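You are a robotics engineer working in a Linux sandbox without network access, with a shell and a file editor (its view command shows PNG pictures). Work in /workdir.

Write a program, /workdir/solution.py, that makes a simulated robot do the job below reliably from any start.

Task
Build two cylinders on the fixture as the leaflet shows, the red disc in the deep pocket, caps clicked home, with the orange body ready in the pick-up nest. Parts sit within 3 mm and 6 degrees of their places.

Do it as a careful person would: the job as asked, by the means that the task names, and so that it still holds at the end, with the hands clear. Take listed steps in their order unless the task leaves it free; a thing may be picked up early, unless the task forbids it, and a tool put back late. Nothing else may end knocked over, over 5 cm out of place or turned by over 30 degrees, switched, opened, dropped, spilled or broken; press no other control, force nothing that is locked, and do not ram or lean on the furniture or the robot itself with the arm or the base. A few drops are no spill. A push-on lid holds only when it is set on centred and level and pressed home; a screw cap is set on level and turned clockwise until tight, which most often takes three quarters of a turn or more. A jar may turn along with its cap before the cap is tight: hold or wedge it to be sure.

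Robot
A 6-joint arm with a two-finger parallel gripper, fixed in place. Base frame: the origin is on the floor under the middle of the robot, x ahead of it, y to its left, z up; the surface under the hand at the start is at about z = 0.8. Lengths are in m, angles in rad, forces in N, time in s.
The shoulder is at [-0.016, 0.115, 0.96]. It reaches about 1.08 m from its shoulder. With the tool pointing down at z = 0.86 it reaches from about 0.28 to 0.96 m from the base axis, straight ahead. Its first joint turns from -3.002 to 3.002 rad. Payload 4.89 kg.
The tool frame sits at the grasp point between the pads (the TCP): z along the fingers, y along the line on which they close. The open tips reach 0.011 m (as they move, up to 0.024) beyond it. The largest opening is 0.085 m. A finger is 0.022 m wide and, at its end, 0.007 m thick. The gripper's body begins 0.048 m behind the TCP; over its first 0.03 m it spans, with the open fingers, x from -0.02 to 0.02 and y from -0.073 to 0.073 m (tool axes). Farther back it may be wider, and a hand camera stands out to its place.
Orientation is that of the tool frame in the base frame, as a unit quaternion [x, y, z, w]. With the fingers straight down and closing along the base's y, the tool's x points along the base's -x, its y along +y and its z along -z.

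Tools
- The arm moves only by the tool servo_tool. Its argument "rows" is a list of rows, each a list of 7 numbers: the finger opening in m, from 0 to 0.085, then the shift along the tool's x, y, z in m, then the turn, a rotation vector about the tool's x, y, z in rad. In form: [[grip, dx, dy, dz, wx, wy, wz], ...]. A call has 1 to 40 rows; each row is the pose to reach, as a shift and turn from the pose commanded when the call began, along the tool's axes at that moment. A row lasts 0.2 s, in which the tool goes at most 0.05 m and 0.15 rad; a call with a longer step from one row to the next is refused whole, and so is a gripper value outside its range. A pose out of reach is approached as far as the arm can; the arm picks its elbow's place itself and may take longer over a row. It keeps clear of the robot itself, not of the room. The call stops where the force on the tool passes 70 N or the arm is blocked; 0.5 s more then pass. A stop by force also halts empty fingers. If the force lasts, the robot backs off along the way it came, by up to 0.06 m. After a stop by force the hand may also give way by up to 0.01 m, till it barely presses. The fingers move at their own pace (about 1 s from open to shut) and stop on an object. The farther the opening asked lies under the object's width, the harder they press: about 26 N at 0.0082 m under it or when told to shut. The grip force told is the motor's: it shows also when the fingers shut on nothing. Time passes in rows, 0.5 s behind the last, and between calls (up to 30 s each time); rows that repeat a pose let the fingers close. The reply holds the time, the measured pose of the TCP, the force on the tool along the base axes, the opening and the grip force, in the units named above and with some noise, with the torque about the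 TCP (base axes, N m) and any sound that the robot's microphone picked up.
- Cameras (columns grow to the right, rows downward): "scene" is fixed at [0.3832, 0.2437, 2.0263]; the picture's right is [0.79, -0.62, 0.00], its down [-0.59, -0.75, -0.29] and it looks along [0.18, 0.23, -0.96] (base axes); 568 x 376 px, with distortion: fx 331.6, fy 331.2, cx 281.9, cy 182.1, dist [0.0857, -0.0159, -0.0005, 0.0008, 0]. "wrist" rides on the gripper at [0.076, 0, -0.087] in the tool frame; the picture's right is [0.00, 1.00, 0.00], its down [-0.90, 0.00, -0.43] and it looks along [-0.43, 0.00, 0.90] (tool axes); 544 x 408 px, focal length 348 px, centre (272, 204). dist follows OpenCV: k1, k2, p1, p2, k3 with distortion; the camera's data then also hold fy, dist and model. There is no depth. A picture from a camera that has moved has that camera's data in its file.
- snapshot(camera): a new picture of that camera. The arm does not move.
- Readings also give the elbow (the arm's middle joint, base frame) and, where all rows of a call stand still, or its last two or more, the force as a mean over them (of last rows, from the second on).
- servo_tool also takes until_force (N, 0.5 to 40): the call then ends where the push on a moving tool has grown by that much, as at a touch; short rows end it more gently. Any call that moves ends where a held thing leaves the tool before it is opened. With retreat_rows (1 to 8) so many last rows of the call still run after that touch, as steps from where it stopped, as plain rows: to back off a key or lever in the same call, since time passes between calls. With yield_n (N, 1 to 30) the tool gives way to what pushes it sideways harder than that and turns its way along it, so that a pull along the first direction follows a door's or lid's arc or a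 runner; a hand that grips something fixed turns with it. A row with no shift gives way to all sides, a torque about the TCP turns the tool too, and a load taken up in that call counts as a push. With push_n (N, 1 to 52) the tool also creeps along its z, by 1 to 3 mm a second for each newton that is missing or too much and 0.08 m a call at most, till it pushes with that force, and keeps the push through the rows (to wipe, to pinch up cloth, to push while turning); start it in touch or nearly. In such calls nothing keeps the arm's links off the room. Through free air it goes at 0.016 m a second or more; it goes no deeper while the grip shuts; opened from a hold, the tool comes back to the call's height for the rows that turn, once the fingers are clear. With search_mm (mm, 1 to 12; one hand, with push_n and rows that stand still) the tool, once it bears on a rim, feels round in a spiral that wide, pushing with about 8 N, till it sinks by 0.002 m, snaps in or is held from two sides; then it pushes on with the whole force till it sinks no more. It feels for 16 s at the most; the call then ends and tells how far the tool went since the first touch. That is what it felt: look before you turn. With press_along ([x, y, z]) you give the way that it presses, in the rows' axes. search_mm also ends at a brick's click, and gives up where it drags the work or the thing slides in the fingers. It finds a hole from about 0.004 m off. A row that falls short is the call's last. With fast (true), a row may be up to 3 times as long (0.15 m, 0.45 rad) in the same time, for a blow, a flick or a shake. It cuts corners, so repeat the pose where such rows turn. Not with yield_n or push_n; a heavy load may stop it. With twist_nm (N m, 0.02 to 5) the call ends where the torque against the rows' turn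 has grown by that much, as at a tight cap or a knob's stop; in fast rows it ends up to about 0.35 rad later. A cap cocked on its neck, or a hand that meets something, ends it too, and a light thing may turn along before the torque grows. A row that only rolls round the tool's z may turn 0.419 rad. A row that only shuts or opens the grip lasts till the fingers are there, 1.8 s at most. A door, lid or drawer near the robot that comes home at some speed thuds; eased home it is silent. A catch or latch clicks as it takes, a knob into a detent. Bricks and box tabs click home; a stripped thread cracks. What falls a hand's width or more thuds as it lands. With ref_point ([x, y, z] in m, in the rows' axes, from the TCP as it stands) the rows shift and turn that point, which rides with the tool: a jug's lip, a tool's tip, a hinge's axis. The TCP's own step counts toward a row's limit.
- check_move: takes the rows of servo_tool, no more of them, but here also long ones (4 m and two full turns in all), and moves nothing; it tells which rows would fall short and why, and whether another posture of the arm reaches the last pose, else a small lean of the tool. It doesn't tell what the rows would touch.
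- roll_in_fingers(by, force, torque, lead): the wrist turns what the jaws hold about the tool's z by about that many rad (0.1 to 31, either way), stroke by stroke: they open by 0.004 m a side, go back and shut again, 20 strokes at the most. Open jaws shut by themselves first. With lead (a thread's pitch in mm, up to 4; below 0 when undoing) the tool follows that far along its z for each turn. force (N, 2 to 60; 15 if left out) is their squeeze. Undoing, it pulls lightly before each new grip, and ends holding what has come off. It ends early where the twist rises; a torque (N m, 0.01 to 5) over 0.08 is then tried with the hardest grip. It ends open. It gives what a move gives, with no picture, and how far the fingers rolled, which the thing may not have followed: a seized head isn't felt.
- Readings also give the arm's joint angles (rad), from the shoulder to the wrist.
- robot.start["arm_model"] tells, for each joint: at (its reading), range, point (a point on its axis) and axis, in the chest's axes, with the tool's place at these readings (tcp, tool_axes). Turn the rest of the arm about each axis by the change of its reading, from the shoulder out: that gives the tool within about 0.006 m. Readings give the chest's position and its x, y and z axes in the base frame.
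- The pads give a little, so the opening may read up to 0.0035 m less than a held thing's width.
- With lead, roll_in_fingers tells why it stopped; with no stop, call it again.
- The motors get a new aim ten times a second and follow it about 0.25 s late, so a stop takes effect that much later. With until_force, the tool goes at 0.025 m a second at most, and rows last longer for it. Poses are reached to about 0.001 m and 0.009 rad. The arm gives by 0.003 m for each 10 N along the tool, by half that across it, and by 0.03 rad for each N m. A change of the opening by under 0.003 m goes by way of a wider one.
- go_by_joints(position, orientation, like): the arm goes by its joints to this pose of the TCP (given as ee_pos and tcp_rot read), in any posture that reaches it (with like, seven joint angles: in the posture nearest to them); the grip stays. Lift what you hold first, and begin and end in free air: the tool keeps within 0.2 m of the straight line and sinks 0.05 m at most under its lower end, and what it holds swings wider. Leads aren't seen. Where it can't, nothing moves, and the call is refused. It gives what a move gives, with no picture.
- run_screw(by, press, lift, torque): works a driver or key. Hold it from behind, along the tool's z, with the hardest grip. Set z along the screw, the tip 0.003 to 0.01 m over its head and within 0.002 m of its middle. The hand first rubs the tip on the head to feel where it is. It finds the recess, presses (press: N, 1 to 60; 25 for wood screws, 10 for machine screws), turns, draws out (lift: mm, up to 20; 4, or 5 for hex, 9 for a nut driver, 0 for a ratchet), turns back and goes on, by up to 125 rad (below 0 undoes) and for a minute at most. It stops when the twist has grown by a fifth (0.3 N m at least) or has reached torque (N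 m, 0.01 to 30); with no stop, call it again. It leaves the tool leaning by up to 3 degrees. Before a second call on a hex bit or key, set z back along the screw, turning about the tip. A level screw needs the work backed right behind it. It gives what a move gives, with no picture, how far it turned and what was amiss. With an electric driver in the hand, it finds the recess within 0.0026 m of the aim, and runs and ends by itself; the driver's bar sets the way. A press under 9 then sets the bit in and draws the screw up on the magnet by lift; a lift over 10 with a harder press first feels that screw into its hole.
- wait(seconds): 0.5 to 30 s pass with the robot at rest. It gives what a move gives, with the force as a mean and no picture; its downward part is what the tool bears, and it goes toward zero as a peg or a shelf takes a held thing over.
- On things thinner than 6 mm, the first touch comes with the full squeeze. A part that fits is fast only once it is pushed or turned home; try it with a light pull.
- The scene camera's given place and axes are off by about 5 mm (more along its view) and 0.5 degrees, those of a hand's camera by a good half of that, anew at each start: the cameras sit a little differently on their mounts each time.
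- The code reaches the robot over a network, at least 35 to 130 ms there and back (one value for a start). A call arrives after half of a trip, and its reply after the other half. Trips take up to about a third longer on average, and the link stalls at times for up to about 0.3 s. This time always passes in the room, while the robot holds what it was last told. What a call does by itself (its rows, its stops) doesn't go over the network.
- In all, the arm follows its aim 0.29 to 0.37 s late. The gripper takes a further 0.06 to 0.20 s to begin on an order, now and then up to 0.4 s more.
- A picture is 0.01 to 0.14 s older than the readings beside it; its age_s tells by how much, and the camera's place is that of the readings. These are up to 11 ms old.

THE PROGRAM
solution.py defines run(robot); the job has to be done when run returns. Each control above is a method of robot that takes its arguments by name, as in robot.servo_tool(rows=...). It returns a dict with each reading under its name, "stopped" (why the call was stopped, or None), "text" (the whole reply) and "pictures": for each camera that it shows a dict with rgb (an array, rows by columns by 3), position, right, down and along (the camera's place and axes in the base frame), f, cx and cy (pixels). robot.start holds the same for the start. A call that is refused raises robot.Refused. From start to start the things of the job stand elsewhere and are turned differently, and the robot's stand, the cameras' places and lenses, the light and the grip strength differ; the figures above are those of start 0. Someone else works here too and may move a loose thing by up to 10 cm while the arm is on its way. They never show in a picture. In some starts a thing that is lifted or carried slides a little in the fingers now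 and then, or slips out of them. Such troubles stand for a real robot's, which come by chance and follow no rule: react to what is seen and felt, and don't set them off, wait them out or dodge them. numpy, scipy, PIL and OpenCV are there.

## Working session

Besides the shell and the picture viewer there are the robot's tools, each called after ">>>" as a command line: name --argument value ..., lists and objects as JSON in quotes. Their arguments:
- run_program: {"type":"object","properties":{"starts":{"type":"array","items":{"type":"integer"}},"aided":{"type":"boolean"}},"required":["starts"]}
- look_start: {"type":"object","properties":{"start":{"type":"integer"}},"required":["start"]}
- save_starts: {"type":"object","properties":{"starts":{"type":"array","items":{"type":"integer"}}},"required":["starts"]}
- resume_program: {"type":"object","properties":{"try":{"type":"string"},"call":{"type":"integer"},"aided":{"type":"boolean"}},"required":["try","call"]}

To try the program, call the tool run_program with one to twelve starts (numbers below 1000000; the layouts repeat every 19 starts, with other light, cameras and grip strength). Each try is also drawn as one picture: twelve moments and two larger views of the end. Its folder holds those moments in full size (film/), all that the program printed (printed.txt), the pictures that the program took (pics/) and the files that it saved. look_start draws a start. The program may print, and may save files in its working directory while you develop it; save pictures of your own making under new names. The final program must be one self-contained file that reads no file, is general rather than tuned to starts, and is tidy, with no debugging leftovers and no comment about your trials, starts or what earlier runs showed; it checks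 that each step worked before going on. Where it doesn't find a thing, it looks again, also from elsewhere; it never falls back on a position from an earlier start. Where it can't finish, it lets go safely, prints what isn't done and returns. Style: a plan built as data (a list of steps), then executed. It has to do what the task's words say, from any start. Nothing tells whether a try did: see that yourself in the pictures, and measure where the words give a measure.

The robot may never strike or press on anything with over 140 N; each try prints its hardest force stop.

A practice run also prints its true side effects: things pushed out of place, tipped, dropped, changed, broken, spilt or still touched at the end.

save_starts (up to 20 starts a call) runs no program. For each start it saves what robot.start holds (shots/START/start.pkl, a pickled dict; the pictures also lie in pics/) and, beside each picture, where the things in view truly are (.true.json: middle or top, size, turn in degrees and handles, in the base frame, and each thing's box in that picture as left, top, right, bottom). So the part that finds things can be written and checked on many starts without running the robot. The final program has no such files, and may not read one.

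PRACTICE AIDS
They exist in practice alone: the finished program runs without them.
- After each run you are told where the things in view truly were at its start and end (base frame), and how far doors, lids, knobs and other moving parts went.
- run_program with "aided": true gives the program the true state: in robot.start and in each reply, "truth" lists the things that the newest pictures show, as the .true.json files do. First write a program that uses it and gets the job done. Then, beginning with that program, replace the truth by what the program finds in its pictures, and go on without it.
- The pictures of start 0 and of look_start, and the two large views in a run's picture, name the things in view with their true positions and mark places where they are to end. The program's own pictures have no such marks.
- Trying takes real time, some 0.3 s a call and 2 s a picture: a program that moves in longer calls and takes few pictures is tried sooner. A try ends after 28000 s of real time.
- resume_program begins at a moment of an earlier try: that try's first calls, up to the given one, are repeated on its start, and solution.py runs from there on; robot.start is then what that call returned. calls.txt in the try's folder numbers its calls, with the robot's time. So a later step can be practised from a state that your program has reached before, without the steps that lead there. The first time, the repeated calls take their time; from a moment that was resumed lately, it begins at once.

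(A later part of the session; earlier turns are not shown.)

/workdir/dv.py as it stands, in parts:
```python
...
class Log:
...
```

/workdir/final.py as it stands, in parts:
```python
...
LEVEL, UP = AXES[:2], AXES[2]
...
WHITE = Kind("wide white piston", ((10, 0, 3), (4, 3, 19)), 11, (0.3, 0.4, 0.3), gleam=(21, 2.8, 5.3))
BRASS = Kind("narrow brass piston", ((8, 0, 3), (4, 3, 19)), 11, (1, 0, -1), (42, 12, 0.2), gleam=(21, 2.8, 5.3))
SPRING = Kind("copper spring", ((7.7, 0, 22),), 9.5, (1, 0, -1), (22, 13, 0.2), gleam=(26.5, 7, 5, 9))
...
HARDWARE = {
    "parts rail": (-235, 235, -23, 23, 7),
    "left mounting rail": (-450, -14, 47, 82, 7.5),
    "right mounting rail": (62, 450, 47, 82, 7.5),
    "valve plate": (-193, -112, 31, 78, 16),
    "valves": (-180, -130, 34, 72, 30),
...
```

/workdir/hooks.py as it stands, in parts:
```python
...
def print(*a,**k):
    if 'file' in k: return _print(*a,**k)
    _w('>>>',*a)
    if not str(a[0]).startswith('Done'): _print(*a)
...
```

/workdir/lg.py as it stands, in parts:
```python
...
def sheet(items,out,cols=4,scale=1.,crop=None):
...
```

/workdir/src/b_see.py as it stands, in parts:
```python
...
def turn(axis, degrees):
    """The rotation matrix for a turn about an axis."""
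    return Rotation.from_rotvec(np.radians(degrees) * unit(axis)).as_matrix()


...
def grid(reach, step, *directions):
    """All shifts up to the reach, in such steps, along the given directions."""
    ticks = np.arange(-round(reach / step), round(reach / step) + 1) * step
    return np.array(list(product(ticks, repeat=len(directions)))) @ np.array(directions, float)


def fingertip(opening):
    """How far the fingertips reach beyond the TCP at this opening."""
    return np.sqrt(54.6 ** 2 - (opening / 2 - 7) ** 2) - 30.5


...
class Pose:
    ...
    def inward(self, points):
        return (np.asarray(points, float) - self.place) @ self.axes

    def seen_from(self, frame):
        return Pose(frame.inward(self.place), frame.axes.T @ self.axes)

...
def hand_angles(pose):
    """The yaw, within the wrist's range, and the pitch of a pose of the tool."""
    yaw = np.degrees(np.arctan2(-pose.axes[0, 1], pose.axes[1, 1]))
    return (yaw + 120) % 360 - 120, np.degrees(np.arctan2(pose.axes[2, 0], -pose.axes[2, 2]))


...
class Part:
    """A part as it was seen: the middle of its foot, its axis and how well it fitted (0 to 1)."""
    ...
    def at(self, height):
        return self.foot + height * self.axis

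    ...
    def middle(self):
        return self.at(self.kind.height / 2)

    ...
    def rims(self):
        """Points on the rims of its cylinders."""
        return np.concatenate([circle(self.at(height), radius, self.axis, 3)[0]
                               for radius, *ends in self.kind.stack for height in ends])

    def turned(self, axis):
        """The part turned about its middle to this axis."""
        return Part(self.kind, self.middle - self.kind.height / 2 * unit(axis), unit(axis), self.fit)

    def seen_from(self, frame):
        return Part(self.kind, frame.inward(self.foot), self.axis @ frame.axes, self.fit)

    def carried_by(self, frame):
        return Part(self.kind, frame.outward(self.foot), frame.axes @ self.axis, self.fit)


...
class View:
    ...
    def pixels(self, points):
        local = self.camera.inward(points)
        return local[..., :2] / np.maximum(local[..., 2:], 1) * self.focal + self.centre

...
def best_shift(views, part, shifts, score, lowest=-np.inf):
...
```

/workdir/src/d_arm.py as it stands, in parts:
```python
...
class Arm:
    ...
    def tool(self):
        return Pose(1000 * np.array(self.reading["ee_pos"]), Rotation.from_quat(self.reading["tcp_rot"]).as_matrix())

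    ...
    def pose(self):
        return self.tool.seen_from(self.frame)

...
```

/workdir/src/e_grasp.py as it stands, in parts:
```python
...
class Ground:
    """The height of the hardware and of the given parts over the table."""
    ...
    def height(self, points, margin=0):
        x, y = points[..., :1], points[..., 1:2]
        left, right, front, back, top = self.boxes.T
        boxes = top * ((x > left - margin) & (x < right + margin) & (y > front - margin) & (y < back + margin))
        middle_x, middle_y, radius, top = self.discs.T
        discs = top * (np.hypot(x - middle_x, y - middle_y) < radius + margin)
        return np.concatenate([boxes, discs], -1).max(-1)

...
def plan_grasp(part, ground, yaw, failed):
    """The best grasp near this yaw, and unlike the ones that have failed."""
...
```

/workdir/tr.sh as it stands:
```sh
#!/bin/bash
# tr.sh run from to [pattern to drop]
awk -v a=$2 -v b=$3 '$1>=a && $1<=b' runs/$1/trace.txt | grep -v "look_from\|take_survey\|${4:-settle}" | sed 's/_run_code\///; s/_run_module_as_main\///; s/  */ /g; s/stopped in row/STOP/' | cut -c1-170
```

View /workdir/start0/pics/000_scene.png

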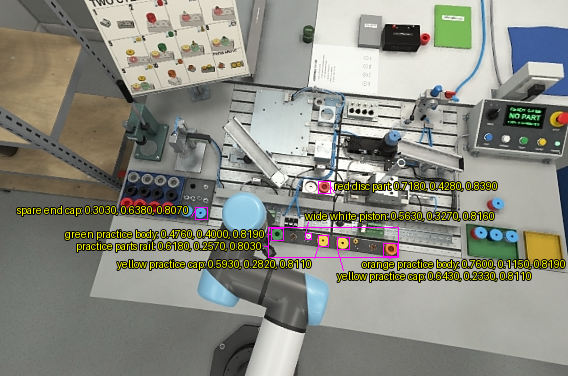

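```bash
cd /workdir && ./tr.sh 013_start0 171 240 "settle" | head -90; echo ......; ./tr.sh 013_start14 150 260 "settle\|refine" | head -90
```

```text
171 let_go/release/grip t 306.0 [-98.1 193. 65.2] [0.3 0. ] F [ 0.1 -0.1 -0.1] w 24.1 
176 gleam_in_bore -> 0.51 
176 is_done -> True 
176 >>> Done: copper spring to the deep pocket.
180 refine <yellow [-35.7, -0.3, 7.0] ax fit 0.97>
180 locate -> <yellow [-35.7, -0.3, 7.0] ax fit 0.97> 
180 plan_grasp -> <grasp [-35.7 -0.3 34. ] [0. 0.] op 52 w 40 sure True cost -1.1> 
181 pick/travel/go t 323.5 [-35.6 -0.2 44.8] [ 0.2 -0.3] F [ 0.5 -0.1 -0.6] w 52.4 
182 look pick/confirm [-35.6 -0.2 44.8] | yellow p [-35.6 -0.7 11.1] t0
183 pick/lower/shift t 325.5 [-35.5 -0.4 34.6] [ 0.2 -0.3] F [0. 0.1 0. ] w 52.4 
184 pick/grip t 327.4 [-35.5 -0.1 33.9] [ 0.2 -0.3] F [-0.1 0. -0.3] w 39.9 
185 look sight_held [-35.5 -0.1 33.9] | yellow p [-35.6 -0.7 12.1] t1 inhand [ 0.2 -0.6 21.8]
185 sight_held -> <yellow [-0.98, 0.0, 28.29] ax [0.01, 0.0, -1.0] fit 3.30> 
186 bring/carry/shift t 329.5 [-35. -0.7 75.1] [ 0.2 -0.3] foot [-35.1 -0.7 48.2] F [ 0.1 -0.3 -0.1] w 39.9 
187 bring/carry/go t 333.2 [-98.8 192.5 74.9] [ 0.2 -0.3] foot [-99. 192.4 48. ] F [ 0.1 0.4 -0.1] w 39.9 
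188 look close/bring/sight_held [-98.8 192.5 74.9] | red disc [-98.1 192.4 26.1] t0 inhand [-0.5 0. 48.8] | yellow p [-98.1 192.4 53.1] t1 inhand [-0.6 0. 21.8] | wide wh
188 sight_held -> <yellow [-1.08, 0.0, 28.84] ax [0.01, 0.0, -1.0] fit 3.86> 
189 close/bring/go t 335.0 [-97.6 192.3 75.9] [ 0.2 -0.3] foot [-97.8 192.3 49. ] F [-0. -0.1 0.1] w 39.9 
190 enter/lower/shift t 337.1 [-97.9 192.6 68.7] [ 0.2 -0.3] foot [-98.1 192.6 41.8] F [-0.2 0.2 -0.2] w 39.9 
191 enter/lower/shift t 339.8 [-97.7 192.8 63.4] [ 0.2 -0.3] foot [-97.9 192.8 36.5] F [-0.8 -0.1 5.1] w 39.9 
192 close/lower/shift t 342.1 [-97.6 192.6 61.8] [ 0.2 -0.1] foot [-97.9 192.6 34.9] F [-3.1 -1.5 12.6] w 39.9 ['heard: snap']
193 let_go/release/grip t 344.3 [-97.6 192.5 62. ] [ 0.2 -0.1] F [ 0. -0.1 0.4] w 47.9 
198 refine <yellow [-98.0, 192.9, 35.1] ax fit 0.92>
199 press_home/travel/go t 356.2 [-98.1 192.4 81.2] [ 0.5 -0. ] F [ 0. -0.1 -0.3] w 0.0 
200 is_done/press_home/grip t 357.7 [-98.1 192.4 81.3] [ 0.5 -0. ] F [ 0. -0. -0.1] w 0.0 
202 press_home/lower/shift t 363.8 [-97.9 193.2 68.2] [ 0.5 -0. ] F [ 0. -0.5 2.9] w 0.0 STOP 21: the force o 
203 is_done/press_home/shift t 365.1 [-98.1 192.4 74. ] [ 0.5 -0. ] F [-0.2 0.2 0.3] w 0.0 
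203 press_home -> True 
203 is_done -> True 
203 >>> Done: yellow cap to the deep pocket.
208 refine <green [-201.8, 0.2, 7.6] ax fit 0.98>
208 locate -> <green [-201.8, 0.2, 7.0] ax fit 0.98> 
208 plan_grasp -> <grasp [-201.8 0.2 41.5] [-15. 0.] op 52 w 40 sure True cost -3.0> 
209 pick/travel/go t 378.8 [-201.1 0.2 59.9] [-14.6 0. ] F [-0.1 0.4 -0.1] w 51.9 
210 look pick/confirm [-201.1 0.2 59.9] | green pr [-201.8 0.4 19.1] t0
211 pick/lower/shift t 381.4 [-201.2 0.5 40.6] [-14.6 0. ] F [ 0. 0.2 -0.1] w 51.9 
212 pick/grip t 383.3 [-201.3 0.6 40.8] [-14.6 0. ] F [ 0. -0.1 0.1] w 40.2 
213 look sight_held [-201.3 0.6 40.8] | green pr [-201.8 0.4 20.1] t0 inhand [ 0.4 -0.3 20.7]
213 sight_held -> <green [-1.09, 0.0, 34.99] ax [0.02, -0.0, -1.0] fit 1.83> 
214 bring/carry/shift t 385.5 [-201. -0.1 77.3] [-14.6 0. ] foot [-201.4 -0. 43.5] F [-0. -0.2 -0.2] w 40.2 
215 bring/carry/go t 390.2 [-50.7 191.9 77.5] [ 0.3 -0.2] foot [-51. 191.8 43.7] F [ 0. 0.1 -0.2] w 40.2 
216 look seat/bring/sight_held [-50.7 191.9 77.5] | green pr [-50.7 191.6 56.1] t0 inhand [ 0.1 -0.2 21.4]
216 sight_held -> <green [-1.04, -0.0, 34.79] ax [0.02, 0.0, -1.0] fit 2.61> 
217 seat/bring/go t 391.9 [-50.6 192.2 73.3] [ 0.3 -0.2] foot [-50.9 192.1 39.5] F [-0.1 0.1 -0.1] w 40.2 
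218 enter/lower/shift t 394.0 [-49.9 192.1 66.1] [ 0.3 -0.2] foot [-50.2 192. 32.3] F [-0.1 0.1 -0.3] w 40.2 
219 enter/lower/shift t 396.4 [-49.8 192.1 61. ] [ 0.3 -0.2] foot [-50.1 192. 27.2] F [0.7 0.2 0. ] w 40.2 STOP 9: the force on 
220 let_go/release/grip t 398.1 [-49.8 192.2 61. ] [ 0.3 -0.2] F [ 0. -0. 0.1] w 47.6 
225 refine <green [-50.3, 192.3, 26.7] ax fit 0.89>
225 is_done -> True 
225 >>> Done: green body to the shallow pocket.
229 refine <narrow [81.1, 12.5, 8.5] ax fit 0.66>
229 locate -> <narrow [81.1, 12.5, 7.0] ax fit 0.66> 
229 plan_grasp -> <grasp [81.1 12.5 42. ] [30. 0.] op 24 w 8 sure True cost -2.1> 
230 pick/travel/go t 416.1 [82.6 13.9 64.1] [30. 0.] F [ 0.2 0.1 -0.3] w 24.1 
232 look pick/confirm [81.6 12.6 64.3] | narrow b [81.1 12.4 16.1] t0 | yellow p [34.4 -0.2 11.1] t0
233 pick/lower/shift t 420.3 [81.8 12.7 42.2] [30. 0.] F [-0.1 -0.1 -0.2] w 24.1 
234 pick/grip t 422.2 [81.8 12.7 42.3] [30. 0.] F [ 0.1 -0.4 0.3] w 8.2 
234 sight_held -> <narrow [0.72, 0.0, 35.34] ax [0.0, 0.0, -1.0] fit 0.66> 
235 bring/carry/shift t 424.3 [81.5 12.6 96.4] [30. 0.] foot [80.8 12.3 61.1] F [0.1 0. 0.3] w 8.2 
236 bring/carry/go t 428.6 [-49.9 192.8 95.8] [0.3 0.1] foot [-50.7 192.9 60.5] F [-0.1 0.2 -0.1] w 8.2 
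236 sight_held -> <narrow [0.72, 0.0, 35.34] ax [0.0, 0.0, -1.0] fit 0.66> 
237 insert/bring/go t 430.1 [-49.1 192.9 97. ] [0.3 0.1] foot [-50. 192.9 61.7] F [ 0.2 0.1 -0.1] w 8.2 
239 enter/lower/shift t 433.8 [-49.7 192.1 86.3] [0.3 0.1] foot [-50.5 192.1 51. ] F [-0.2 0.3 -0.2] w 8.2 
240 enter/lower/shift t 436.7 [-49.9 191.8 77.6] [0.3 0.1] foot [-50.7 191.9 42.3] F [-0.1 -0.2 -0.5] w 8.2 
......
153 locate -> <copper [-143.6, -0.3, 7.0] ax fit 0.97> 
153 plan_grasp -> <grasp [-143.6 -0.3 40.6] [0. 0.] op 27 w 15 sure True cost -3.0> 
154 pick/travel/go t 279.2 [-142.7 -0.7 60.1] [-0.1 0.1] F [ 0.3 0.4 -0.4] w 27.2 
156 look pick/confirm [-143.6 0.2 60.2] | copper s [-143.4 0.6 13.5] t0
157 pick/lower/shift t 283.2 [-143. 0.3 41. ] [-0.1 0.1] F [ 0.2 -0. -0.4] w 27.2 
160 pick/grip t 287.7 [-143.9 -0.6 40.3] [-0.1 0.1] F [0. 0.1 0. ] w 16.0 
160 sight_held -> <copper [-0.33, 0.0, 33.28] ax [0.0, -0.0, -1.0] fit 0.97> 
161 bring/carry/shift t 289.7 [-143.4 0. 81.3] [-0.1 0.1] foot [-143.1 -0.1 48. ] F [-0.2 0. 0.4] w 16.0 
162 bring/carry/go t 293.8 [-96.7 191.6 81.2] [-0. 0.] foot [-96.4 191.6 47.9] F [-0.1 0.3 -0.1] w 16.0 
162 sight_held -> <copper [-0.33, 0.0, 33.28] ax [0.0, -0.0, -1.0] fit 0.97> 
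163 insert/bring/go t 295.3 [-96.7 191.6 82.4] [-0. 0.] foot [-96.4 191.6 49.1] F [-0.3 -0.3 -0.2] w 16.0 
165 enter/lower/shift t 299.0 [-97.6 191.7 71.2] [-0. 0.] foot [-97.3 191.7 37.9] F [-0.2 0. -0. ] w 16.0 
166 enter/lower/shift t 301.5 [-97.6 191.9 64.5] [-0. 0.] foot [-97.2 191.9 31.2] F [ 0.1 -0. -0.1] w 16.0 
167 let_go/release/grip t 303.2 [-97.5 192. 64.6] [-0. 0.] F [ 0.1 0. -0.2] w 24.0 
172 gleam_in_bore -> 0.50 
172 is_done -> True 
172 >>> Done: copper spring to the deep pocket.
176 locate -> <yellow [-35.5, 0.0, 7.0] ax fit 0.93> 
176 plan_grasp -> <grasp [-35.5 0. 34. ] [0. 0.] op 52 w 40 sure True cost -1.1> 
177 pick/travel/go t 320.6 [-34.3 0.9 44.9] [-0.1 -0. ] F [ 0. -0.3 -0.5] w 52.1 
179 look pick/confirm [-35.4 0.2 45. ] | yellow p [-35.2 -0.1 11.5] t0
180 pick/lower/shift t 323.9 [-35.2 -0.1 33.8] [-0.1 -0. ] F [-0.1 0. -0.2] w 52.1 
181 pick/grip t 325.9 [-35.3 -0.1 33.9] [-0.1 -0. ] F [0.1 0.1 0.1] w 40.2 
182 look sight_held [-35.3 -0.1 33.9] | yellow p [-35.2 -0.1 12.5] t2 inhand [-0.1 -0. 21.4]
182 sight_held -> <yellow [-0.94, -0.0, 27.88] ax [0.02, 0.0, -1.0] fit 3.11> 
183 bring/carry/shift t 328.0 [-35.8 -0.1 74.2] [-0.1 -0. ] foot [-36. -0.2 47.3] F [-0.2 -0. -0.3] w 40.2 
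184 bring/carry/go t 331.8 [-96.7 191.2 75.2] [-0.1 -0. ] foot [-96.9 191.2 48.3] F [-0.2 0.2 0.1] w 40.2 
185 look close/bring/sight_held [-96.7 191.2 75.2] | wide whi [-96.7 191.5 25.5] t0 inhand [ 0. 0.4 49.7] | yellow p [-96.7 191.5 53.5] t2 inhand [ 0. 0.3 21.7] | red dis
185 sight_held -> <yellow [-1.52, -0.0, 29.23] ax [0.03, 0.0, -1.0] fit 3.24> 
185 >>> The yellow cap has slid in the fingers.
186 close/bring/go t 333.5 [-96.4 191.3 78. ] [-0. 0.8] foot [-96.4 191.2 49.7] F [-0.1 0.1 0.1] w 40.2 
187 enter/lower/shift t 335.6 [-96.2 192.1 69.6] [-0. 0.8] foot [-96.3 192.1 41.3] F [-0. 0.1 -0.2] w 40.2 
194 enter/lower/shift t 346.5 [-97.8 191.7 63.6] [-0. 0.9] foot [-97.9 191.8 35.3] F [-0.7 -0.4 3.6] w 40.2 
195 close/lower/shift t 348.6 [-97.5 192.1 63.2] [-0. 0.8] foot [-97.6 192.2 34.9] F [-1.6 -0.9 11.4] w 40.2 
196 let_go/release/grip t 351.2 [-97.6 192.1 63.8] [-0. 0.8] F [-0.1 0. 0.1] w 48.1 
202 press_home/travel/go t 363.2 [-96.4 192. 81.7] [ 0.1 -0.3] F [ 0.2 0.1 -0.2] w 0.0 
203 is_done/press_home/grip t 364.7 [-96.4 192. 81.7] [ 0.1 -0.3] F [0.1 0.1 0.2] w 0.0 
205 press_home/lower/shift t 370.7 [-97.6 191.4 68.8] [ 0.1 -0.3] F [-0.4 -0.1 2.6] w 0.0 STOP 20: the force o ['heard: snap']
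206 is_done/press_home/shift t 372.0 [-97.5 191.6 73.7] [ 0.1 -0.3] F [ 0. -0.2 0.2] w 0.0 
206 press_home -> True 
206 is_done -> True 
206 >>> Done: yellow cap to the deep pocket.
211 locate -> <green [-201.6, -0.1, 7.0] ax fit 0.95> 
211 plan_grasp -> <grasp [-201.6 -0.1 41.5] [-15. 0.] op 52 w 40 sure True cost -3.0> 
212 pick/travel/go t 385.7 [-200.7 -0.6 60.5] [-15.1 -0.1] F [ 0.2 0.2 -0.2] w 52.4 
214 look pick/confirm [-202.1 0.3 60.5] | green pr [-201.4 0.6 19.5] t0
215 pick/lower/shift t 389.7 [-201.2 0.8 41.3] [-15.1 -0.1] F [-0.3 0.1 0.3] w 52.4 
218 pick/grip t 394.3 [-201.7 -0.1 41.4] [-15.1 -0.1] F [ 0.1 -0.1 0.2] w 40.0 
219 look sight_held [-201.7 -0.1 41.4] | green pr [-202.1 -0.1 20.5] t0 inhand [ 0.4 -0.1 20.9]
219 sight_held -> <green [-1.49, 0.0, 35.48] ax [0.02, -0.0, -1.0] fit 1.34> 
220 bring/carry/shift t 396.4 [-202. -0.4 77.3] [-15.1 -0.1] foot [-201.9 -0.5 42.9] F [ 0.1 0.1 -0.1] w 40.0 
221 bring/carry/go t 401.1 [-49.6 191.3 78.3] [-0. -0.3] foot [-49.3 191.2 43.9] F [ 0.1 0.4 -0.2] w 40.0 
222 look seat/bring/sight_held [-49.6 191.3 78.3] | green pr [-48.6 191.5 56.5] t0 inhand [-0.8 0.3 21.8]
222 sight_held -> <green [-1.59, 0.0, 35.43] ax [0.02, 0.0, -1.0] fit 2.05> 
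223 seat/bring/go t 402.8 [-49.6 191.2 73.8] [-0. -0.3] foot [-49.4 191.1 39.4] F [-0. 0.2 -0.1] w 40.0 
225 enter/lower/shift t 406.3 [-50.6 192.3 67.5] [-0. -0.3] foot [-50.4 192.2 33.1] F [-0.2 0.3 -0.1] w 40.0 
229 enter/lower/shift t 412.8 [-50.6 191.8 61.3] [-0. -0.3] foot [-50.4 191.6 26.9] F [-0.3 -0.7 0.3] w 40.0 STOP 9: the force on 
230 let_go/release/grip t 414.7 [-50.7 191.9 61.3] [-0. -0.3] F [ 0.1 -0.1 0.1] w 48.0 
235 is_done -> True 
235 >>> Done: green body to the shallow pocket.
239 locate -> <narrow [102.6, 5.0, 7.0] ax fit 0.97> 
239 plan_grasp -> <grasp [102.6 5. 42. ] [0. 0.] op 24 w 8 sure True cost -2.1> 
240 pick/travel/go t 432.2 [102.5 4.2 58.3] [-0. 0.2] F [ 0.3 0.1 -0.4] w 24.2 
242 look pick/confirm [103.3 5.2 57.8] | narrow b [102.7 4.8 16.5] t0 | copper s [142.3 0.6 13.5] t0
243 pick/lower/shift t 436.0 [103.5 5.1 42.5] [-0. 0.2] F [-0. -0.1 0.2] w 24.2 
247 pick/grip t 442.1 [102.5 5.2 42.4] [-0. 0.2] F [-0. -0.1 -0.2] w 8.1 
247 sight_held -> <narrow [-0.24, -0.0, 35.39] ax [0.0, -0.0, -1.0] fit 0.97> 
248 bring/carry/shift t 444.2 [102.2 5.2 96.6] [-0. 0.2] foot [102.3 5.1 61.2] F [-0. -0.1 0.2] w 8.1 
249 bring/carry/go t 448.9 [-48.9 190.5 96.3] [-0.2 0. ] foot [-48.7 190.6 60.9] F [0.2 0.1 0.1] w 8.1 
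249 sight_held -> <narrow [-0.24, -0.0, 35.39] ax [0.0, -0.0, -1.0] fit 0.97> 
250 insert/bring/go t 450.5 [-48.9 190.6 97.2] [-0.2 0. ] foot [-48.6 190.6 61.8] F [0. 0.2 0.1] w 8.1 
252 enter/lower/shift t 454.1 [-51. 191.9 85.6] [-0.2 0. ] foot [-50.8 192. 50.2] F [-0.3 0.1 -0. ] w 8.1 
254 enter/lower/shift t 458.4 [-50.3 191.1 78.7] [-0.2 0. ] foot [-50.1 191.2 43.3] F [-0.1 0.2 -0.1] w 8.1 
255 let_go/release/grip t 460.3 [-50.3 191.1 78.8] [-0.2 0. ] F [ 0.2 -0.1 0. ] w 15.7 
260 gleam_in_bore -> 0.69 
260 is_done -> True 
260 >>> Done: narrow brass piston to the shallow pocket.
```

```bash
cd /workdir && grep -h "sight_held" runs/013_start*/trace.txt | grep -v "wide w\|narrow\|copper" | sed 's/.*sight_held \[[^]]*\]//' | cut -c1-150 | tail -50; ./tr.sh 013_start14 340 420 "settle" | tail -32
```

```text
51     sight_held -> <red di [6.16, -0.0, 35.12] ax [-0.1, 0.0, -0.99] fit 1.77> 
 | red disc [-97.4 192.2  51.5] t0 inhand [ 0.3  0.3 27.8]
54     sight_held -> <red di [-0.49, 0.0, 41.34] ax [0.0, -0.0, -1.0] fit 2.91> 
 | red disc [ -59.3 -116.1   12.5] t0 inhand [-0.3 -0.3 28.5]
115     sight_held -> <red di [-1.07, 0.0, 42.22] ax [0.0, 0.0, -1.0] fit 2.66> 
 | red disc [-96.7 192.9  56.5] t0 inhand [-0.8  0.3 27.7]
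118     sight_held -> <red di [-1.64, -0.0, 42.32] ax [0.02, -0.0, -1.0] fit 3.11> 
 | yellow p [-35.2  -0.1  12.5] t2 inhand [-0.1 -0.  21.4]
182     sight_held -> <yellow [-0.94, -0.0, 27.88] ax [0.02, 0.0, -1.0] fit 3.11> 
185     sight_held -> <yellow [-1.52, -0.0, 29.23] ax [0.03, 0.0, -1.0] fit 3.24> 
 | green pr [-202.1   -0.1   20.5] t0 inhand [ 0.4 -0.1 20.9]
219     sight_held -> <green  [-1.49, 0.0, 35.48] ax [0.02, -0.0, -1.0] fit 1.34> 
 | green pr [-48.6 191.5  56.5] t0 inhand [-0.8  0.3 21.8]
222     sight_held -> <green  [-1.59, 0.0, 35.43] ax [0.02, 0.0, -1.0] fit 2.05> 
 | yellow p [25.6  1.3 12.5] t1 inhand [-0.3  0.3 22.3]
315     sight_held -> <yellow [2.56, 0.0, 24.77] ax [-0.07, 0.0, -1.0] fit 2.79> 
318     sight_held -> <yellow [-2.54, 0.0, 30.88] ax [0.05, 0.0, -1.0] fit 3.38> 
366     sight_held -> <yellow [-2.86, 0.0, 31.57] ax [0.03, 0.0, -1.0] fit 3.12> 
369     sight_held -> <yellow [-1.48, 0.0, 30.12] ax [0.02, 0.0, -1.0] fit 3.46> 
 | yellow p [ -57.1 -111.1    4.5] t1 inhand [-1.1  0.  21.9]
495     sight_held -> <yellow [-2.5, 0.0, 29.48] ax [0.03, -0.0, -1.0] fit 3.27> 
498     sight_held -> <yellow [-2.53, -0.0, 29.43] ax [0.05, -0.0, -1.0] fit 3.51> 
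 | orange p [200.3   0.6  20.5] t0 inhand [ 0.4 -0.2 21.7]
532     sight_held -> <orange [-1.35, 0.0, 36.23] ax [0.0, -0.0, -1.0] fit 2.67> 
 | orange p [-219.8  214.1   90.5] t3 inhand [ 0.5  0.2 25.5]
536     sight_held -> <orange [-0.46, -0.0, 39.48] ax [-0.03, -0.0, -1.0] fit 2.84> 
 | red disc [-50.5 191.1  39.4] t0 inhand [-0.6 -0.1 28.4]
49     sight_held -> <red di [2.98, 0.0, 37.63] ax [-0.05, 0.0, -1.0] fit 2.65> 
 | red disc [-97.9 192.   52.4] t0 inhand [-0.4 -0.1 27.3]
52     sight_held -> <red di [-1.02, 0.0, 41.85] ax [-0.0, 0.0, -1.0] fit 3.48> 
 | red disc [ -59.7 -115.7   12.4] t0 inhand [ 0.8 -0.  28. ]
110     sight_held -> <red di [-0.48, -0.0, 42.03] ax [-0.0, 0.0, -1.0] fit 3.28> 
 | red disc [-99.3 192.   55.4] t0 inhand [ 0.6  0.2 28.1]
113     sight_held -> <red di [-0.38, 0.0, 41.23] ax [-0.0, 0.0, -1.0] fit 3.63> 
 | yellow p [-36.1  -0.5  13.4] t2 inhand [ 0.5 -0.2 20.5]
181     sight_held -> <yellow [0.64, 0.0, 25.95] ax [-0.0, -0.0, -1.0] fit 3.93> 
184     sight_held -> <yellow [-1.92, 0.0, 28.64] ax [0.03, 0.0, -1.0] fit 3.89> 
227     sight_held -> <yellow [-1.27, 0.0, 29.82] ax [0.0, -0.0, -1.0] fit 4.16> 
230     sight_held -> <yellow [-1.17, -0.0, 29.87] ax [0.0, 0.0, -1.0] fit 4.42> 
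 | green pr [-202.2    0.6   19.4] t0 inhand [ 0.9  0.3 21.5]
263     sight_held -> <green  [0.47, -0.0, 34.2] ax [-0.0, 0.0, -1.0] fit 1.78> 
 | green pr [-49.8 191.8  56.4] t0 inhand [ 1.   0.5 21.3]
266     sight_held -> <green  [-0.15, -0.0, 34.89] ax [0.01, 0.0, -1.0] fit 2.53> 
 | yellow p [33.2 -0.7 12.4] t1 inhand [ 0.5 -0.1 21.8]
344     sight_held -> <yellow [-1.45, -0.0, 29.65] ax [0.03, 0.0, -1.0] fit 3.91> 
347     sight_held -> <yellow [-2.0, -0.0, 30.05] ax [0.03, 0.0, -1.0] fit 4.03> 
 | orange p [199.4  -0.4  19.4] t0 inhand [ 0.5 -0.5 23. ]
375     sight_held -> <orange [-1.78, 0.0, 36.79] ax [0.02, 0.0, -1.0] fit 3.15> 
 | orange p [-219.4  207.8   91.4] t0 inhand [ 0.1 -0.3 22.3]
379     sight_held -> <orange [-1.63, -0.0, 37.49] ax [0.02, -0.0, -1.0] fit 3.53> 
360 fit_any_pose -> <yellow [-53.74, 190.74, 51.82] ax [0.04, 0.02, 1.0] fit 0.94> (3s)
360 refine <yellow [-53.46, 190.95, 51.71] ax fit 0.94>
360 examine -> <yellow [-53.46, 190.95, 51.71] ax fit 0.94> (3s)
360 locate -> <yellow [-53.46, 190.95, 51.71] ax fit 0.94> (6s)
360 plan_grasp -> <grasp [-53.5 190.9 78.7] [0. 0.] op 52 w 40 sure True cost -1.1> 
361 pick/travel/go t 641.3 [-52.8 191.4 88.8] [-0.1 0. ] F [ 0.1 -0.1 0. ] w 52.3 
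362 look pick/confirm [-52.8 191.4 88.8] | yellow p [-52.9 191.5 56.5] t2 | green pr [-50.1 191.5 39.5] t0 | narrow b [-50.1 191.5 38.5] t0 | copper s [-50.1 191.5 38.5] 
363 pick/lower/shift t 643.3 [-51.9 191.4 78.3] [-0.1 0. ] F [ 0.3 -0. -0.2] w 52.3 
365 pick/grip t 646.6 [-53. 191.4 78.5] [-0.1 0. ] F [-0.2 0.1 -0. ] w 40.0 
366 look sight_held [-53. 191.4 78.5] | yellow p [-53.6 190.8 56.5] t2 inhand [ 0.6 -0.6 22. ] | green pr [-50.1 191.5 39.5] t0 inhand [-2.9 0.1 39. ] | narrow b [-50.1 1
366 sight_held -> <yellow [-2.86, 0.0, 31.57] ax [0.03, 0.0, -1.0] fit 3.12> 
367 bring/carry/shift t 648.1 [-53.1 191.4 89. ] [-0.1 0. ] foot [-53.6 191.4 62.2] F [ 0.3 0.2 -0.1] w 40.0 
368 bring/carry/go t 649.7 [-48.7 191.1 88.8] [-0.1 0. ] foot [-49.2 191.1 62. ] F [ 0. 0.1 -0.1] w 40.0 
369 look close/bring/sight_held [-48.7 191.1 88.8] | yellow p [-49.4 190.8 66.5] t2 inhand [ 0.6 -0.4 22.3] | green pr [-50.1 191.5 39.5] t0 inhand [ 1.3 0.4 49.3] | narr
369 sight_held -> <yellow [-1.48, 0.0, 30.12] ax [0.02, 0.0, -1.0] fit 3.46> 
369 >>> The yellow cap has slid in the fingers.
370 close/bring/go t 651.4 [-47.7 191.2 87. ] [-0.2 -1. ] foot [-49.1 191.2 61.6] F [ 0.1 -0. -0.1] w 40.0 
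371 enter/lower/shift t 653.5 [-47.8 191.8 81.1] [-0.2 -1. ] foot [-49.2 191.8 55.7] F [ 0.3 -0.1 -0.1] w 40.0 
378 enter/lower/shift t 664.0 [-48.9 192.1 76.8] [-0.2 -1. ] foot [-50.3 192.2 51.4] F [-0.9 0.3 1.1] w 40.0 STOP 10: the force o 
379 close/enter/shift t 665.4 [-49.1 191.9 80.1] [-0.2 -1. ] foot [-50.5 191.9 54.7] F [-0.1 -0. -0.1] w 40.0 
383 enter/lower/shift t 671.9 [-49.1 191.5 76.6] [-0.2 -1. ] foot [-50.5 191.5 51.2] F [-0.4 1.2 1.4] w 40.0 STOP 10: the force o 
384 close/enter/shift t 673.2 [-49.1 191.1 80.7] [-0.2 -1. ] foot [-50.5 191. 55.3] F [-0.1 0.1 -0.1] w 40.0 
391 enter/lower/shift t 683.8 [-49.4 191.4 76.8] [-0.2 -1. ] foot [-50.8 191.4 51.4] F [0.1 0.5 0.5] w 40.0 STOP 10: the force o 
392 close/enter/shift t 685.1 [-49.1 191.1 79.9] [-0.2 -1. ] foot [-50.5 191.1 54.5] F [-0.3 -0.1 -0.1] w 40.0 
394 enter/lower/shift t 688.9 [-48.9 191.5 76.7] [-0.2 -1. ] foot [-50.4 191.5 51.3] F [1. 0.9 1.1] w 40.0 STOP 9: the force on 
395 close/enter/shift t 690.2 [-48. 191.4 80.5] [-0.2 -1. ] foot [-49.4 191.4 55.1] F [-0. -0.4 0. ] w 40.0 
402 enter/lower/shift t 700.5 [-49. 191.9 76.9] [-0.2 -1. ] foot [-50.4 191.9 51.5] F [-0.6 0.3 1.3] w 40.0 STOP 9: the force on 
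403 close/enter/shift t 701.9 [-47.7 191.6 80. ] [-0.2 -1. ] foot [-49.1 191.6 54.6] F [-0.1 -0.2 -0.1] w 40.0 
410 enter/lower/shift t 712.4 [-49.4 190.7 76.9] [-0.2 -1. ] foot [-50.9 190.7 51.5] F [0.5 0.5 0.3] w 40.0 STOP 10: the force o 
411 close/enter/shift t 713.8 [-49.5 190.8 79.9] [-0.2 -1. ] foot [-50.9 190.8 54.5] F [ 0.1 -0.1 -0.2] w 40.0 
414 enter/lower/shift t 718.9 [-50.2 191.6 76.7] [-0.2 -1. ] foot [-51.6 191.7 51.3] F [0.1 0.3 1.3] w 40.0 STOP 10: the force o 
415 close/enter/shift t 720.3 [-50.1 191.5 79.9] [-0.2 -1. ] foot [-51.5 191.5 54.5] F [ 0.1 -0.3 0.1] w 40.0 
```

```bash
cd /workdir && cat t11.py; cat lg.py | head -40; cat runs/012_start3/printed.txt | tail -20; ls runs; df -h /workdir | tail -1; nproc
```

```text
from t1 import *
g=Ground([Part(s.kind,np.array(s.home,float)) for s in PLAN[:0]])
for s in PLAN:
    g=Ground([Part(o.kind,np.array(o.home,float)) for o in PLAN if o is not s]); t=time.time()
    p=Part(s.kind,np.array(s.home,float)); q=plan_grasp(p,g,s.site.yaw,[]); print(s,q.pose.place,np.round(hand_angles(q.pose)),q.opening,q.width,q.sure,round(q.cost,1),round(time.time()-t,1))
g=Ground([])
def lying(k,xy,z,head,tilt):
    p=Part(k,np.array([*xy,0.])).turned(turn(UP,head)@turn((0,1,0),tilt)@UP); return replace(p,foot=p.foot+(z-p.rims[:,2].min())*UP)
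for k,xy,z,h,tl in ((BRASS,(-84,96.5),0,30,104),(BRASS,(-84,96.5),0,170,104),(WHITE,(-60,-115),0,180,110),(SPRING,(-60,101),0,0,90),(SPRING,(-60,35),0,0,90),(CAP,(-60,-115),0,0,180),(CAP,(-60,64),7.5,0,180),(GREEN,(-60,-115),0,170,90),(GREEN,(-60,-115),0,170,180),(BRASS,(-60,154),0,0,104)):
    p=lying(k,xy,z,h,tl); t=time.time()
    try: q=plan_grasp(p,g,0,[]); a=p.axis@q.pose.axes; print(k.name,xy,h,tl,'->',q.pose.inward(p.middle),np.round(hand_angles(q.pose)),round(q.opening),round(q.width),q.sure,round(q.cost,1),'pitch',round(upright_pitch(a)),round(time.time()-t,1))
    except Trouble as e: print(e)
import pickle, numpy as np, cv2, glob
from PIL import Image, ImageDraw
def load(d):
    D=pickle.load(open(f'/workdir/runs/{d}/log.pkl','rb'))
    for p in [l['pic'] for l in D['log']]+list(D.get('start',{}).values()): p['rgb']=cv2.imdecode(p['png'],1)
    return D
def sheet(items,out,cols=4,scale=1.,crop=None):
    ims=[]
    for rgb,t in items:
        a=Image.fromarray(rgb)
        if crop: a=a.crop(crop)
        a=a.resize((int(a.width*scale),int(a.height*scale)),Image.LANCZOS); ImageDraw.Draw(a).text((3,3),str(t),fill=(255,0,255)); ims.append(a)
    w=max(a.width for a in ims);h=max(a.height for a in ims)
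    M=Image.new('RGB',(w*cols,h*((len(ims)+cols-1)//cols)))
    for k,a in enumerate(ims): M.paste(a,(w*(k%cols),h*(k//cols)))
    M.save(out)
    in hand [ 0.9 -0.6 25. ]
152 go [ 93.    0.4 900. ] 0 t 233.2 p [ 94.3   0.6 900.3] F [-0.08, -0.03, -0.08] w 0.0078 44.0  
    in hand lifted 5 [ 0.6  0.4 25.3] 1
154 LOST t 236.8 p [-61.  187.8 917.2] F [0.38, 0.46, 1.5] w 0.0001 35.3 stopped in row 16: the held thing left the tool; the command 
155 go [ -61.   187.8 1000. ] 0 t 238.7 p [ -61.   188.  1000.6] F [-0.1, 0.02, 0.35] w 0.0847 0.1  
    red disc part [143.9  -2.5 839. ] 0
    wide white piston [144.6  -3.2 838. ] 0
    green practice body [-59.  190.6 839. ] 0
    narrow brass piston [-83.8  96.5 806. ] 104
    orange practice body [201.2  -0.4 819. ] 0
    yellow practice cap [-106.4  191.3  818. ] 0
    yellow practice cap [ 35.    0.4 811. ] 0
    red disc part [143.9  -2.5 839. ] 0
    copper spring [-143.2    0.4  813. ] 0
    green practice body [-59.  190.6 839. ] 0
    narrow brass piston [-83.8  96.5 806. ] 104
    orange practice body [201.2  -0.4 819. ] 0
    yellow practice cap [-106.4  191.3  818. ] 0
    yellow practice cap [ 35.    0.4 811. ] 0
158 go [ -61.   187.8 1000. ] 90 t 242.7 p [-60.5 187.9 999.4] F [0.13, 0.05, -0.07] w 0.0847 0.1  
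002_start13
003_start15
004_start15
005_start15
006_start15
007_start15
008_start15
009_start15
010_start15
011_start15
012_start1
012_start12
012_start14
012_start16
012_start3
012_start7
013_start0
013_start14
013_start5
/dev/vda        252G  2.0G   80G   3% /
2
```

```bash
cd /workdir && cat > t14.py <<'EOF'
from dv import *
def fit_held(view,pose,held,xs=(0,)):
    part=held.carried_by(pose); pivot=part.at((part.kind.pinch+part.kind.height)/2); down=pose.axes[:,2]; side=pose.axes[:,0]
    out=[]
    for x in xs:
      for angle in np.arange(-14,14.1,1):
        R=turn(pose.axes[:,1],angle); p=Part(part.kind,pivot+R@(part.foot-pivot)+x*side,R@part.axis)
        r=best_shift([view],p,grid(9,0.5,down),outline_score); o=r.fit
        r=best_shift([view],r,grid(1.5,0.15,down),edge_score)
        out.append((r.fit,o,angle,x,(r.foot-p.foot)@down))
    return out
for d in ('013_start0','013_start5','013_start14'):
    L=Log(d)
    for l in L.L:
        if 'bring' in l['tag']:
            v=L[l['n']]; pose=v.tool.seen_from(L.frame)
            tr=[(np.linalg.norm(pose.inward(c)-(0,0,25)),k,pose.inward(c),t) for k,c,t in v.truth if k.rings]
            tr=[t for t in tr if t[0]<9]
            if not tr: continue
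            _,k,c,t=min(tr,key=lambda a:a[0])
            held=Part(k,np.array([0,0,fingertip(40)+k.pinch]),-UP)
            o=fit_held(v,pose,held,(0,-2,2,-4,4))
            z0=[a for a in o if a[3]==0]; b=max(z0); f=[a for a in z0 if a[2]==0][0]
            print(d[4:],l['n'],k.name[:6],'truth',c-held.middle,t.get('tilt'),'flat %.2f %.2f dz %.1f'%(f[0],f[1],f[4]),'| best %.2f %.2f a %d dz %.1f'%(b[0],b[1],b[2],b[4]),'| x:',*['%d:%.2f'%(x,max(a for a in o if a[3]==x)[0]) for x in (-4,-2,2,4)])
EOF
python t14.py
```

```text
start0 51 red di truth [-0.07  0.31 -0.43] 0 flat 3.22 0.96 dz 0.4 | best 3.22 0.96 a 0 dz 0.4 | x: -4:2.64 -2:3.08 2:2.69 4:2.53
start0 116 red di truth [-0.48  0.02  0.27] 0 flat 3.18 0.99 dz 0.6 | best 3.18 0.99 a 0 dz 0.6 | x: -4:2.69 -2:3.14 2:2.73 4:2.59
start0 188 yellow truth [-0.61  0.   -0.73] 1 flat 3.81 0.98 dz 0.5 | best 3.81 0.98 a 0 dz 0.5 | x: -4:3.60 -2:3.82 2:3.57 4:3.23
start0 216 green  truth [ 0.07 -0.22 -0.63] 0 flat 2.51 0.67 dz -0.6 | best 2.52 0.72 a -1 dz -0.6 | x: -4:1.82 -2:2.36 2:2.03 4:1.82
start0 402 yellow truth [ 0.04 -0.2   0.47] 1 flat 3.70 0.95 dz 0.3 | best 3.73 0.91 a 1 dz 0.1 | x: -4:3.60 -2:3.80 2:3.49 4:3.11
start0 438 orange truth [-0.1   0.17  0.37] 0 flat 2.74 0.86 dz 0.2 | best 2.74 0.86 a 0 dz 0.2 | x: -4:2.44 -2:2.98 2:2.48 4:2.19
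start5 52 red di truth [-0.39 -0.07 -0.73] 0 flat 3.34 0.97 dz -0.2 | best 3.34 0.97 a 0 dz -0.2 | x: -4:2.89 -2:3.38 2:2.75 4:2.66
start5 113 red di truth [0.64 0.21 0.07] 0 flat 3.59 1.00 dz 0.3 | best 3.59 1.00 a 0 dz 0.3 | x: -4:2.85 -2:3.29 2:2.91 4:2.86
start5 184 yellow truth [ 0.27  0.24 -1.63] 1 flat 3.78 0.87 dz -0.8 | best 3.78 0.87 a 0 dz -0.8 | x: -4:3.69 -2:3.88 2:3.51 4:3.19
start5 230 yellow truth [-0.15 -0.04  0.07] 2 flat 4.16 0.89 dz 1.1 | best 4.37 0.96 a 2 dz 1.1 | x: -4:4.12 -2:4.39 2:4.11 4:3.69
start5 266 green  truth [ 0.95  0.47 -0.74] 0 flat 2.53 0.89 dz 0.6 | best 2.53 0.90 a -1 dz 0.7 | x: -4:1.71 -2:2.07 2:2.10 4:1.91
start5 347 yellow truth [ 0.61  0.27 -0.33] 2 flat 3.86 0.97 dz 0.4 | best 3.91 0.98 a 1 dz 0.4 | x: -4:3.84 -2:4.02 2:3.61 4:3.19
start5 379 orange truth [ 0.14 -0.32 -0.73] 0 flat 3.30 0.94 dz 0.5 | best 3.32 0.96 a -1 dz 0.5 | x: -4:2.76 -2:3.40 2:2.85 4:2.62
start14 54 red di truth [ 0.27  0.31 -0.23] 0 flat 2.86 0.98 dz 0.2 | best 2.86 0.98 a 0 dz 0.2 | x: -4:2.27 -2:2.65 2:2.23 4:2.29
start14 118 red di truth [-0.82  0.25 -0.33] 0 flat 2.93 0.97 dz -0.1 | best 2.93 0.97 a 0 dz -0.1 | x: -4:2.52 -2:3.00 2:2.42 4:2.40
start14 185 yellow truth [ 0.02  0.32 -0.83] 2 flat 3.19 0.94 dz 0.1 | best 3.19 0.94 a 0 dz 0.1 | x: -4:2.99 -2:3.22 2:2.98 4:2.68
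start14 222 green  truth [-0.79  0.3  -0.23] 0 flat 1.90 0.52 dz -0.9 | best 1.90 0.52 a 0 dz -0.9 | x: -4:1.49 -2:1.95 2:1.60 4:1.46
start14 318 yellow truth [-0.38  0.27 -0.33] 1 flat 3.18 0.96 dz 0.5 | best 3.24 0.94 a 1 dz 0.4 | x: -4:3.21 -2:3.38 2:2.96 4:2.64
start14 369 yellow truth [ 0.64 -0.36 -0.23] 2 flat 3.33 0.97 dz 1.0 | best 3.39 0.93 a 1 dz 1.0 | x: -4:3.21 -2:3.45 2:3.15 4:2.83
start14 498 yellow truth [-0.09  0.31 -0.93] 1 flat 3.32 0.91 dz -0.9 | best 3.36 0.89 a 1 dz -0.9 | x: -4:3.39 -2:3.52 2:3.08 4:2.68
start14 536 orange truth [0.48 0.15 2.48] 3 flat 2.53 0.97 dz 2.7 | best 2.62 0.95 a 2 dz 2.3 | x: -4:2.18 -2:2.74 2:2.35 4:2.19
```

```bash
cd /workdir && cat > t15.py <<'EOF'
from dv import *
L=Log('013_start5')
vs=[L[l['n']] for l in L.L if 'take_survey' in l['tag'] or 'look_from' in l['tag']][:20]
for v in vs: print(v.n,v.tool.seen_from(L.frame).place,np.round(hand_angles(v.tool.seen_from(L.frame))))
def boxes(v,k=2):
    im=cv2.resize(v.raw,None,fx=k,fy=k,interpolation=cv2.INTER_CUBIC)
    for n,(a,b,c,d,t) in HARDWARE.items():
        a,b=max(a,-220),min(b,130)
        if a>=b or c>200: continue
        P=np.array([(a,c,t),(b,c,t),(b,d,t),(a,d,t)],float)
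        if (v.camera.inward(P)[:,2]<20).any(): continue
        cv2.polylines(im,[((v.pixels(P)+.5)*k).astype(np.int32)],True,(255,0,255),1,cv2.LINE_AA)
    return im
sheet([(boxes(L[n]),n) for n in (23,39)],'tmp/a.png',1)
EOF
python t15.py
```

```text
3 [ 18.99  19.99 258.65] [90. -0.]
5 [  0.1   19.54 259.45] [90. -0.]
7 [168.53 -43.78 240.15] [90. -0.]
9 [ 58.82  -0.6  189.65] [ 0. -0.]
11 [ -2.04 -19.98 130.65] [ 0. -0.]
13 [-70.58  -0.02 125.75] [-0. 25.]
15 [-170.94  -40.52  239.85] [90.  0.]
17 [-61.1    0.81 189.95] [180.  -0.]
19 [ 68.08  -1.55 124.75] [180.  25.]
21 [-45.71 -10.26 124.65] [180.   0.]
23 [ -1.88  49.74 126.25] [90.  0.]
25 [-57.29 119.31 140.65] [90.  0.]
27 [-80.62  90.58 140.95] [180.   0.]
29 [-71.   185.24 139.75] [90.  0.]
31 [-206.06  185.13  139.85] [90.  0.]
33 [-205.49  185.27  140.55] [-0. -0.]
35 [-58.37 174.68 139.95] [-0. -0.]
37 [-30.92  89.41 140.75] [-0. -0.]
39 [-55.71  69.95 140.55] [-70.  -0.]
41 [-50.76 191.13 125.45] [-0.  0.]
```

```bash
cd /workdir && sed -i 's/for n in (23,39)\],.tmp\/a.png.,1/for n in (25,37)],"tmp\/a.png",2/; s/^for v in vs.*//' t15.py && python t15.py
```

```text
(no output)
```

View /workdir/tmp/a.png

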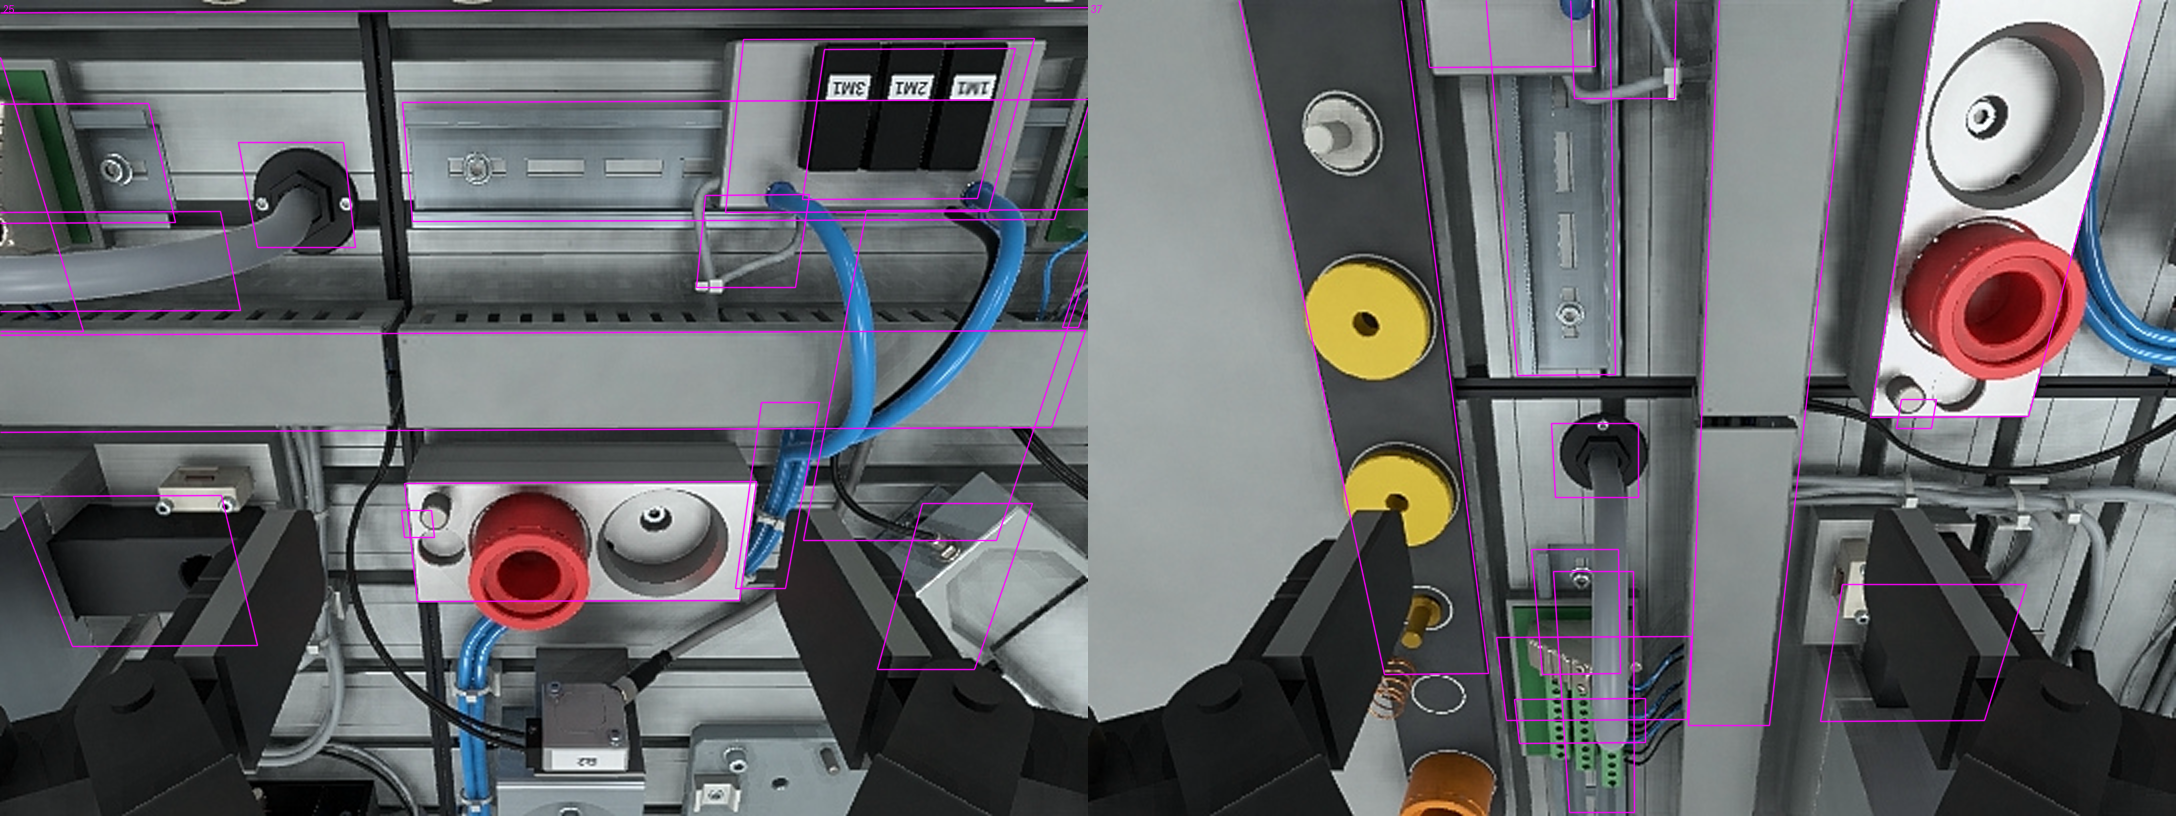

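```bash
cd /workdir && cat > t16.py <<'EOF'
from dv import *
import sys
from collections import Counter
g=Ground([])
def lying(k,xy,head,tilt):
    p=Part(k,np.array([*xy,0.])).turned(turn(UP,head)@turn((0,1,0),tilt)@UP); p=replace(p,foot=p.foot+np.append(xy-p.middle[:2],0))
    h=g.height(p.rims); z=g.height(p.middle)
    if (h!=z).any(): return None
    return replace(p,foot=p.foot+(z-p.rims[:,2].min())*UP)
rng=np.random.default_rng(0)
for k,tl in ((BRASS,102),(WHITE,108),(SPRING,90),(BRASS,0),(SPRING,0)):
  for name,(a,b) in dict(front=(23,47),trench=(82,110),gap=(143,166)).items():
    c=Counter(); n=0; t=time.time()
    for _ in range(400):
        xy=np.array([rng.uniform(-90,-30),rng.uniform(a,b)]); hd=rng.uniform(0,360); p=lying(k,xy,hd,tl)
        if p is None: continue
        n+=1
        try: q=plan_grasp(p,g,0,[]); c[('sure' if q.sure else 'rough')+str(int(q.cost>8))]+=1
        except Trouble: c['none']+=1; last=(xy,round(hd))
        if n>=8: break
    print(k.name,tl,name,dict(c),last if c['none'] else '',round((time.time()-t)/max(n,1),1))
EOF
python t16.py
```

```text
narrow brass piston 102 front {'rough1': 8}  0.3
narrow brass piston 102 trench {'none': 6, 'rough1': 2} (array([-37.12,  96.3 ]), 124) 0.2
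narrow brass piston 102 gap {'rough1': 8}  0.3
wide white piston 108 front {'rough1': 8}  0.3
wide white piston 108 trench {'none': 5, 'rough1': 3} (array([-46.91,  93.16]), 180) 0.2
wide white piston 108 gap {'rough1': 8}  0.3
copper spring 90 front {'rough1': 8}  0.3
copper spring 90 trench {'rough1': 4, 'none': 4} (array([-84.32, 101.17]), 177) 0.2
copper spring 90 gap {'rough1': 7, 'none': 1} (array([-85.04, 154.14]), 160) 0.3
narrow brass piston 0 front {'sure0': 8}  0.1
narrow brass piston 0 trench {'sure0': 8}  0.1
narrow brass piston 0 gap {'sure1': 8}  0.1
copper spring 0 front {'sure0': 8}  0.1
copper spring 0 trench {'sure0': 7, 'sure1': 1}  0.1
copper spring 0 gap {'sure1': 8}  0.1
```

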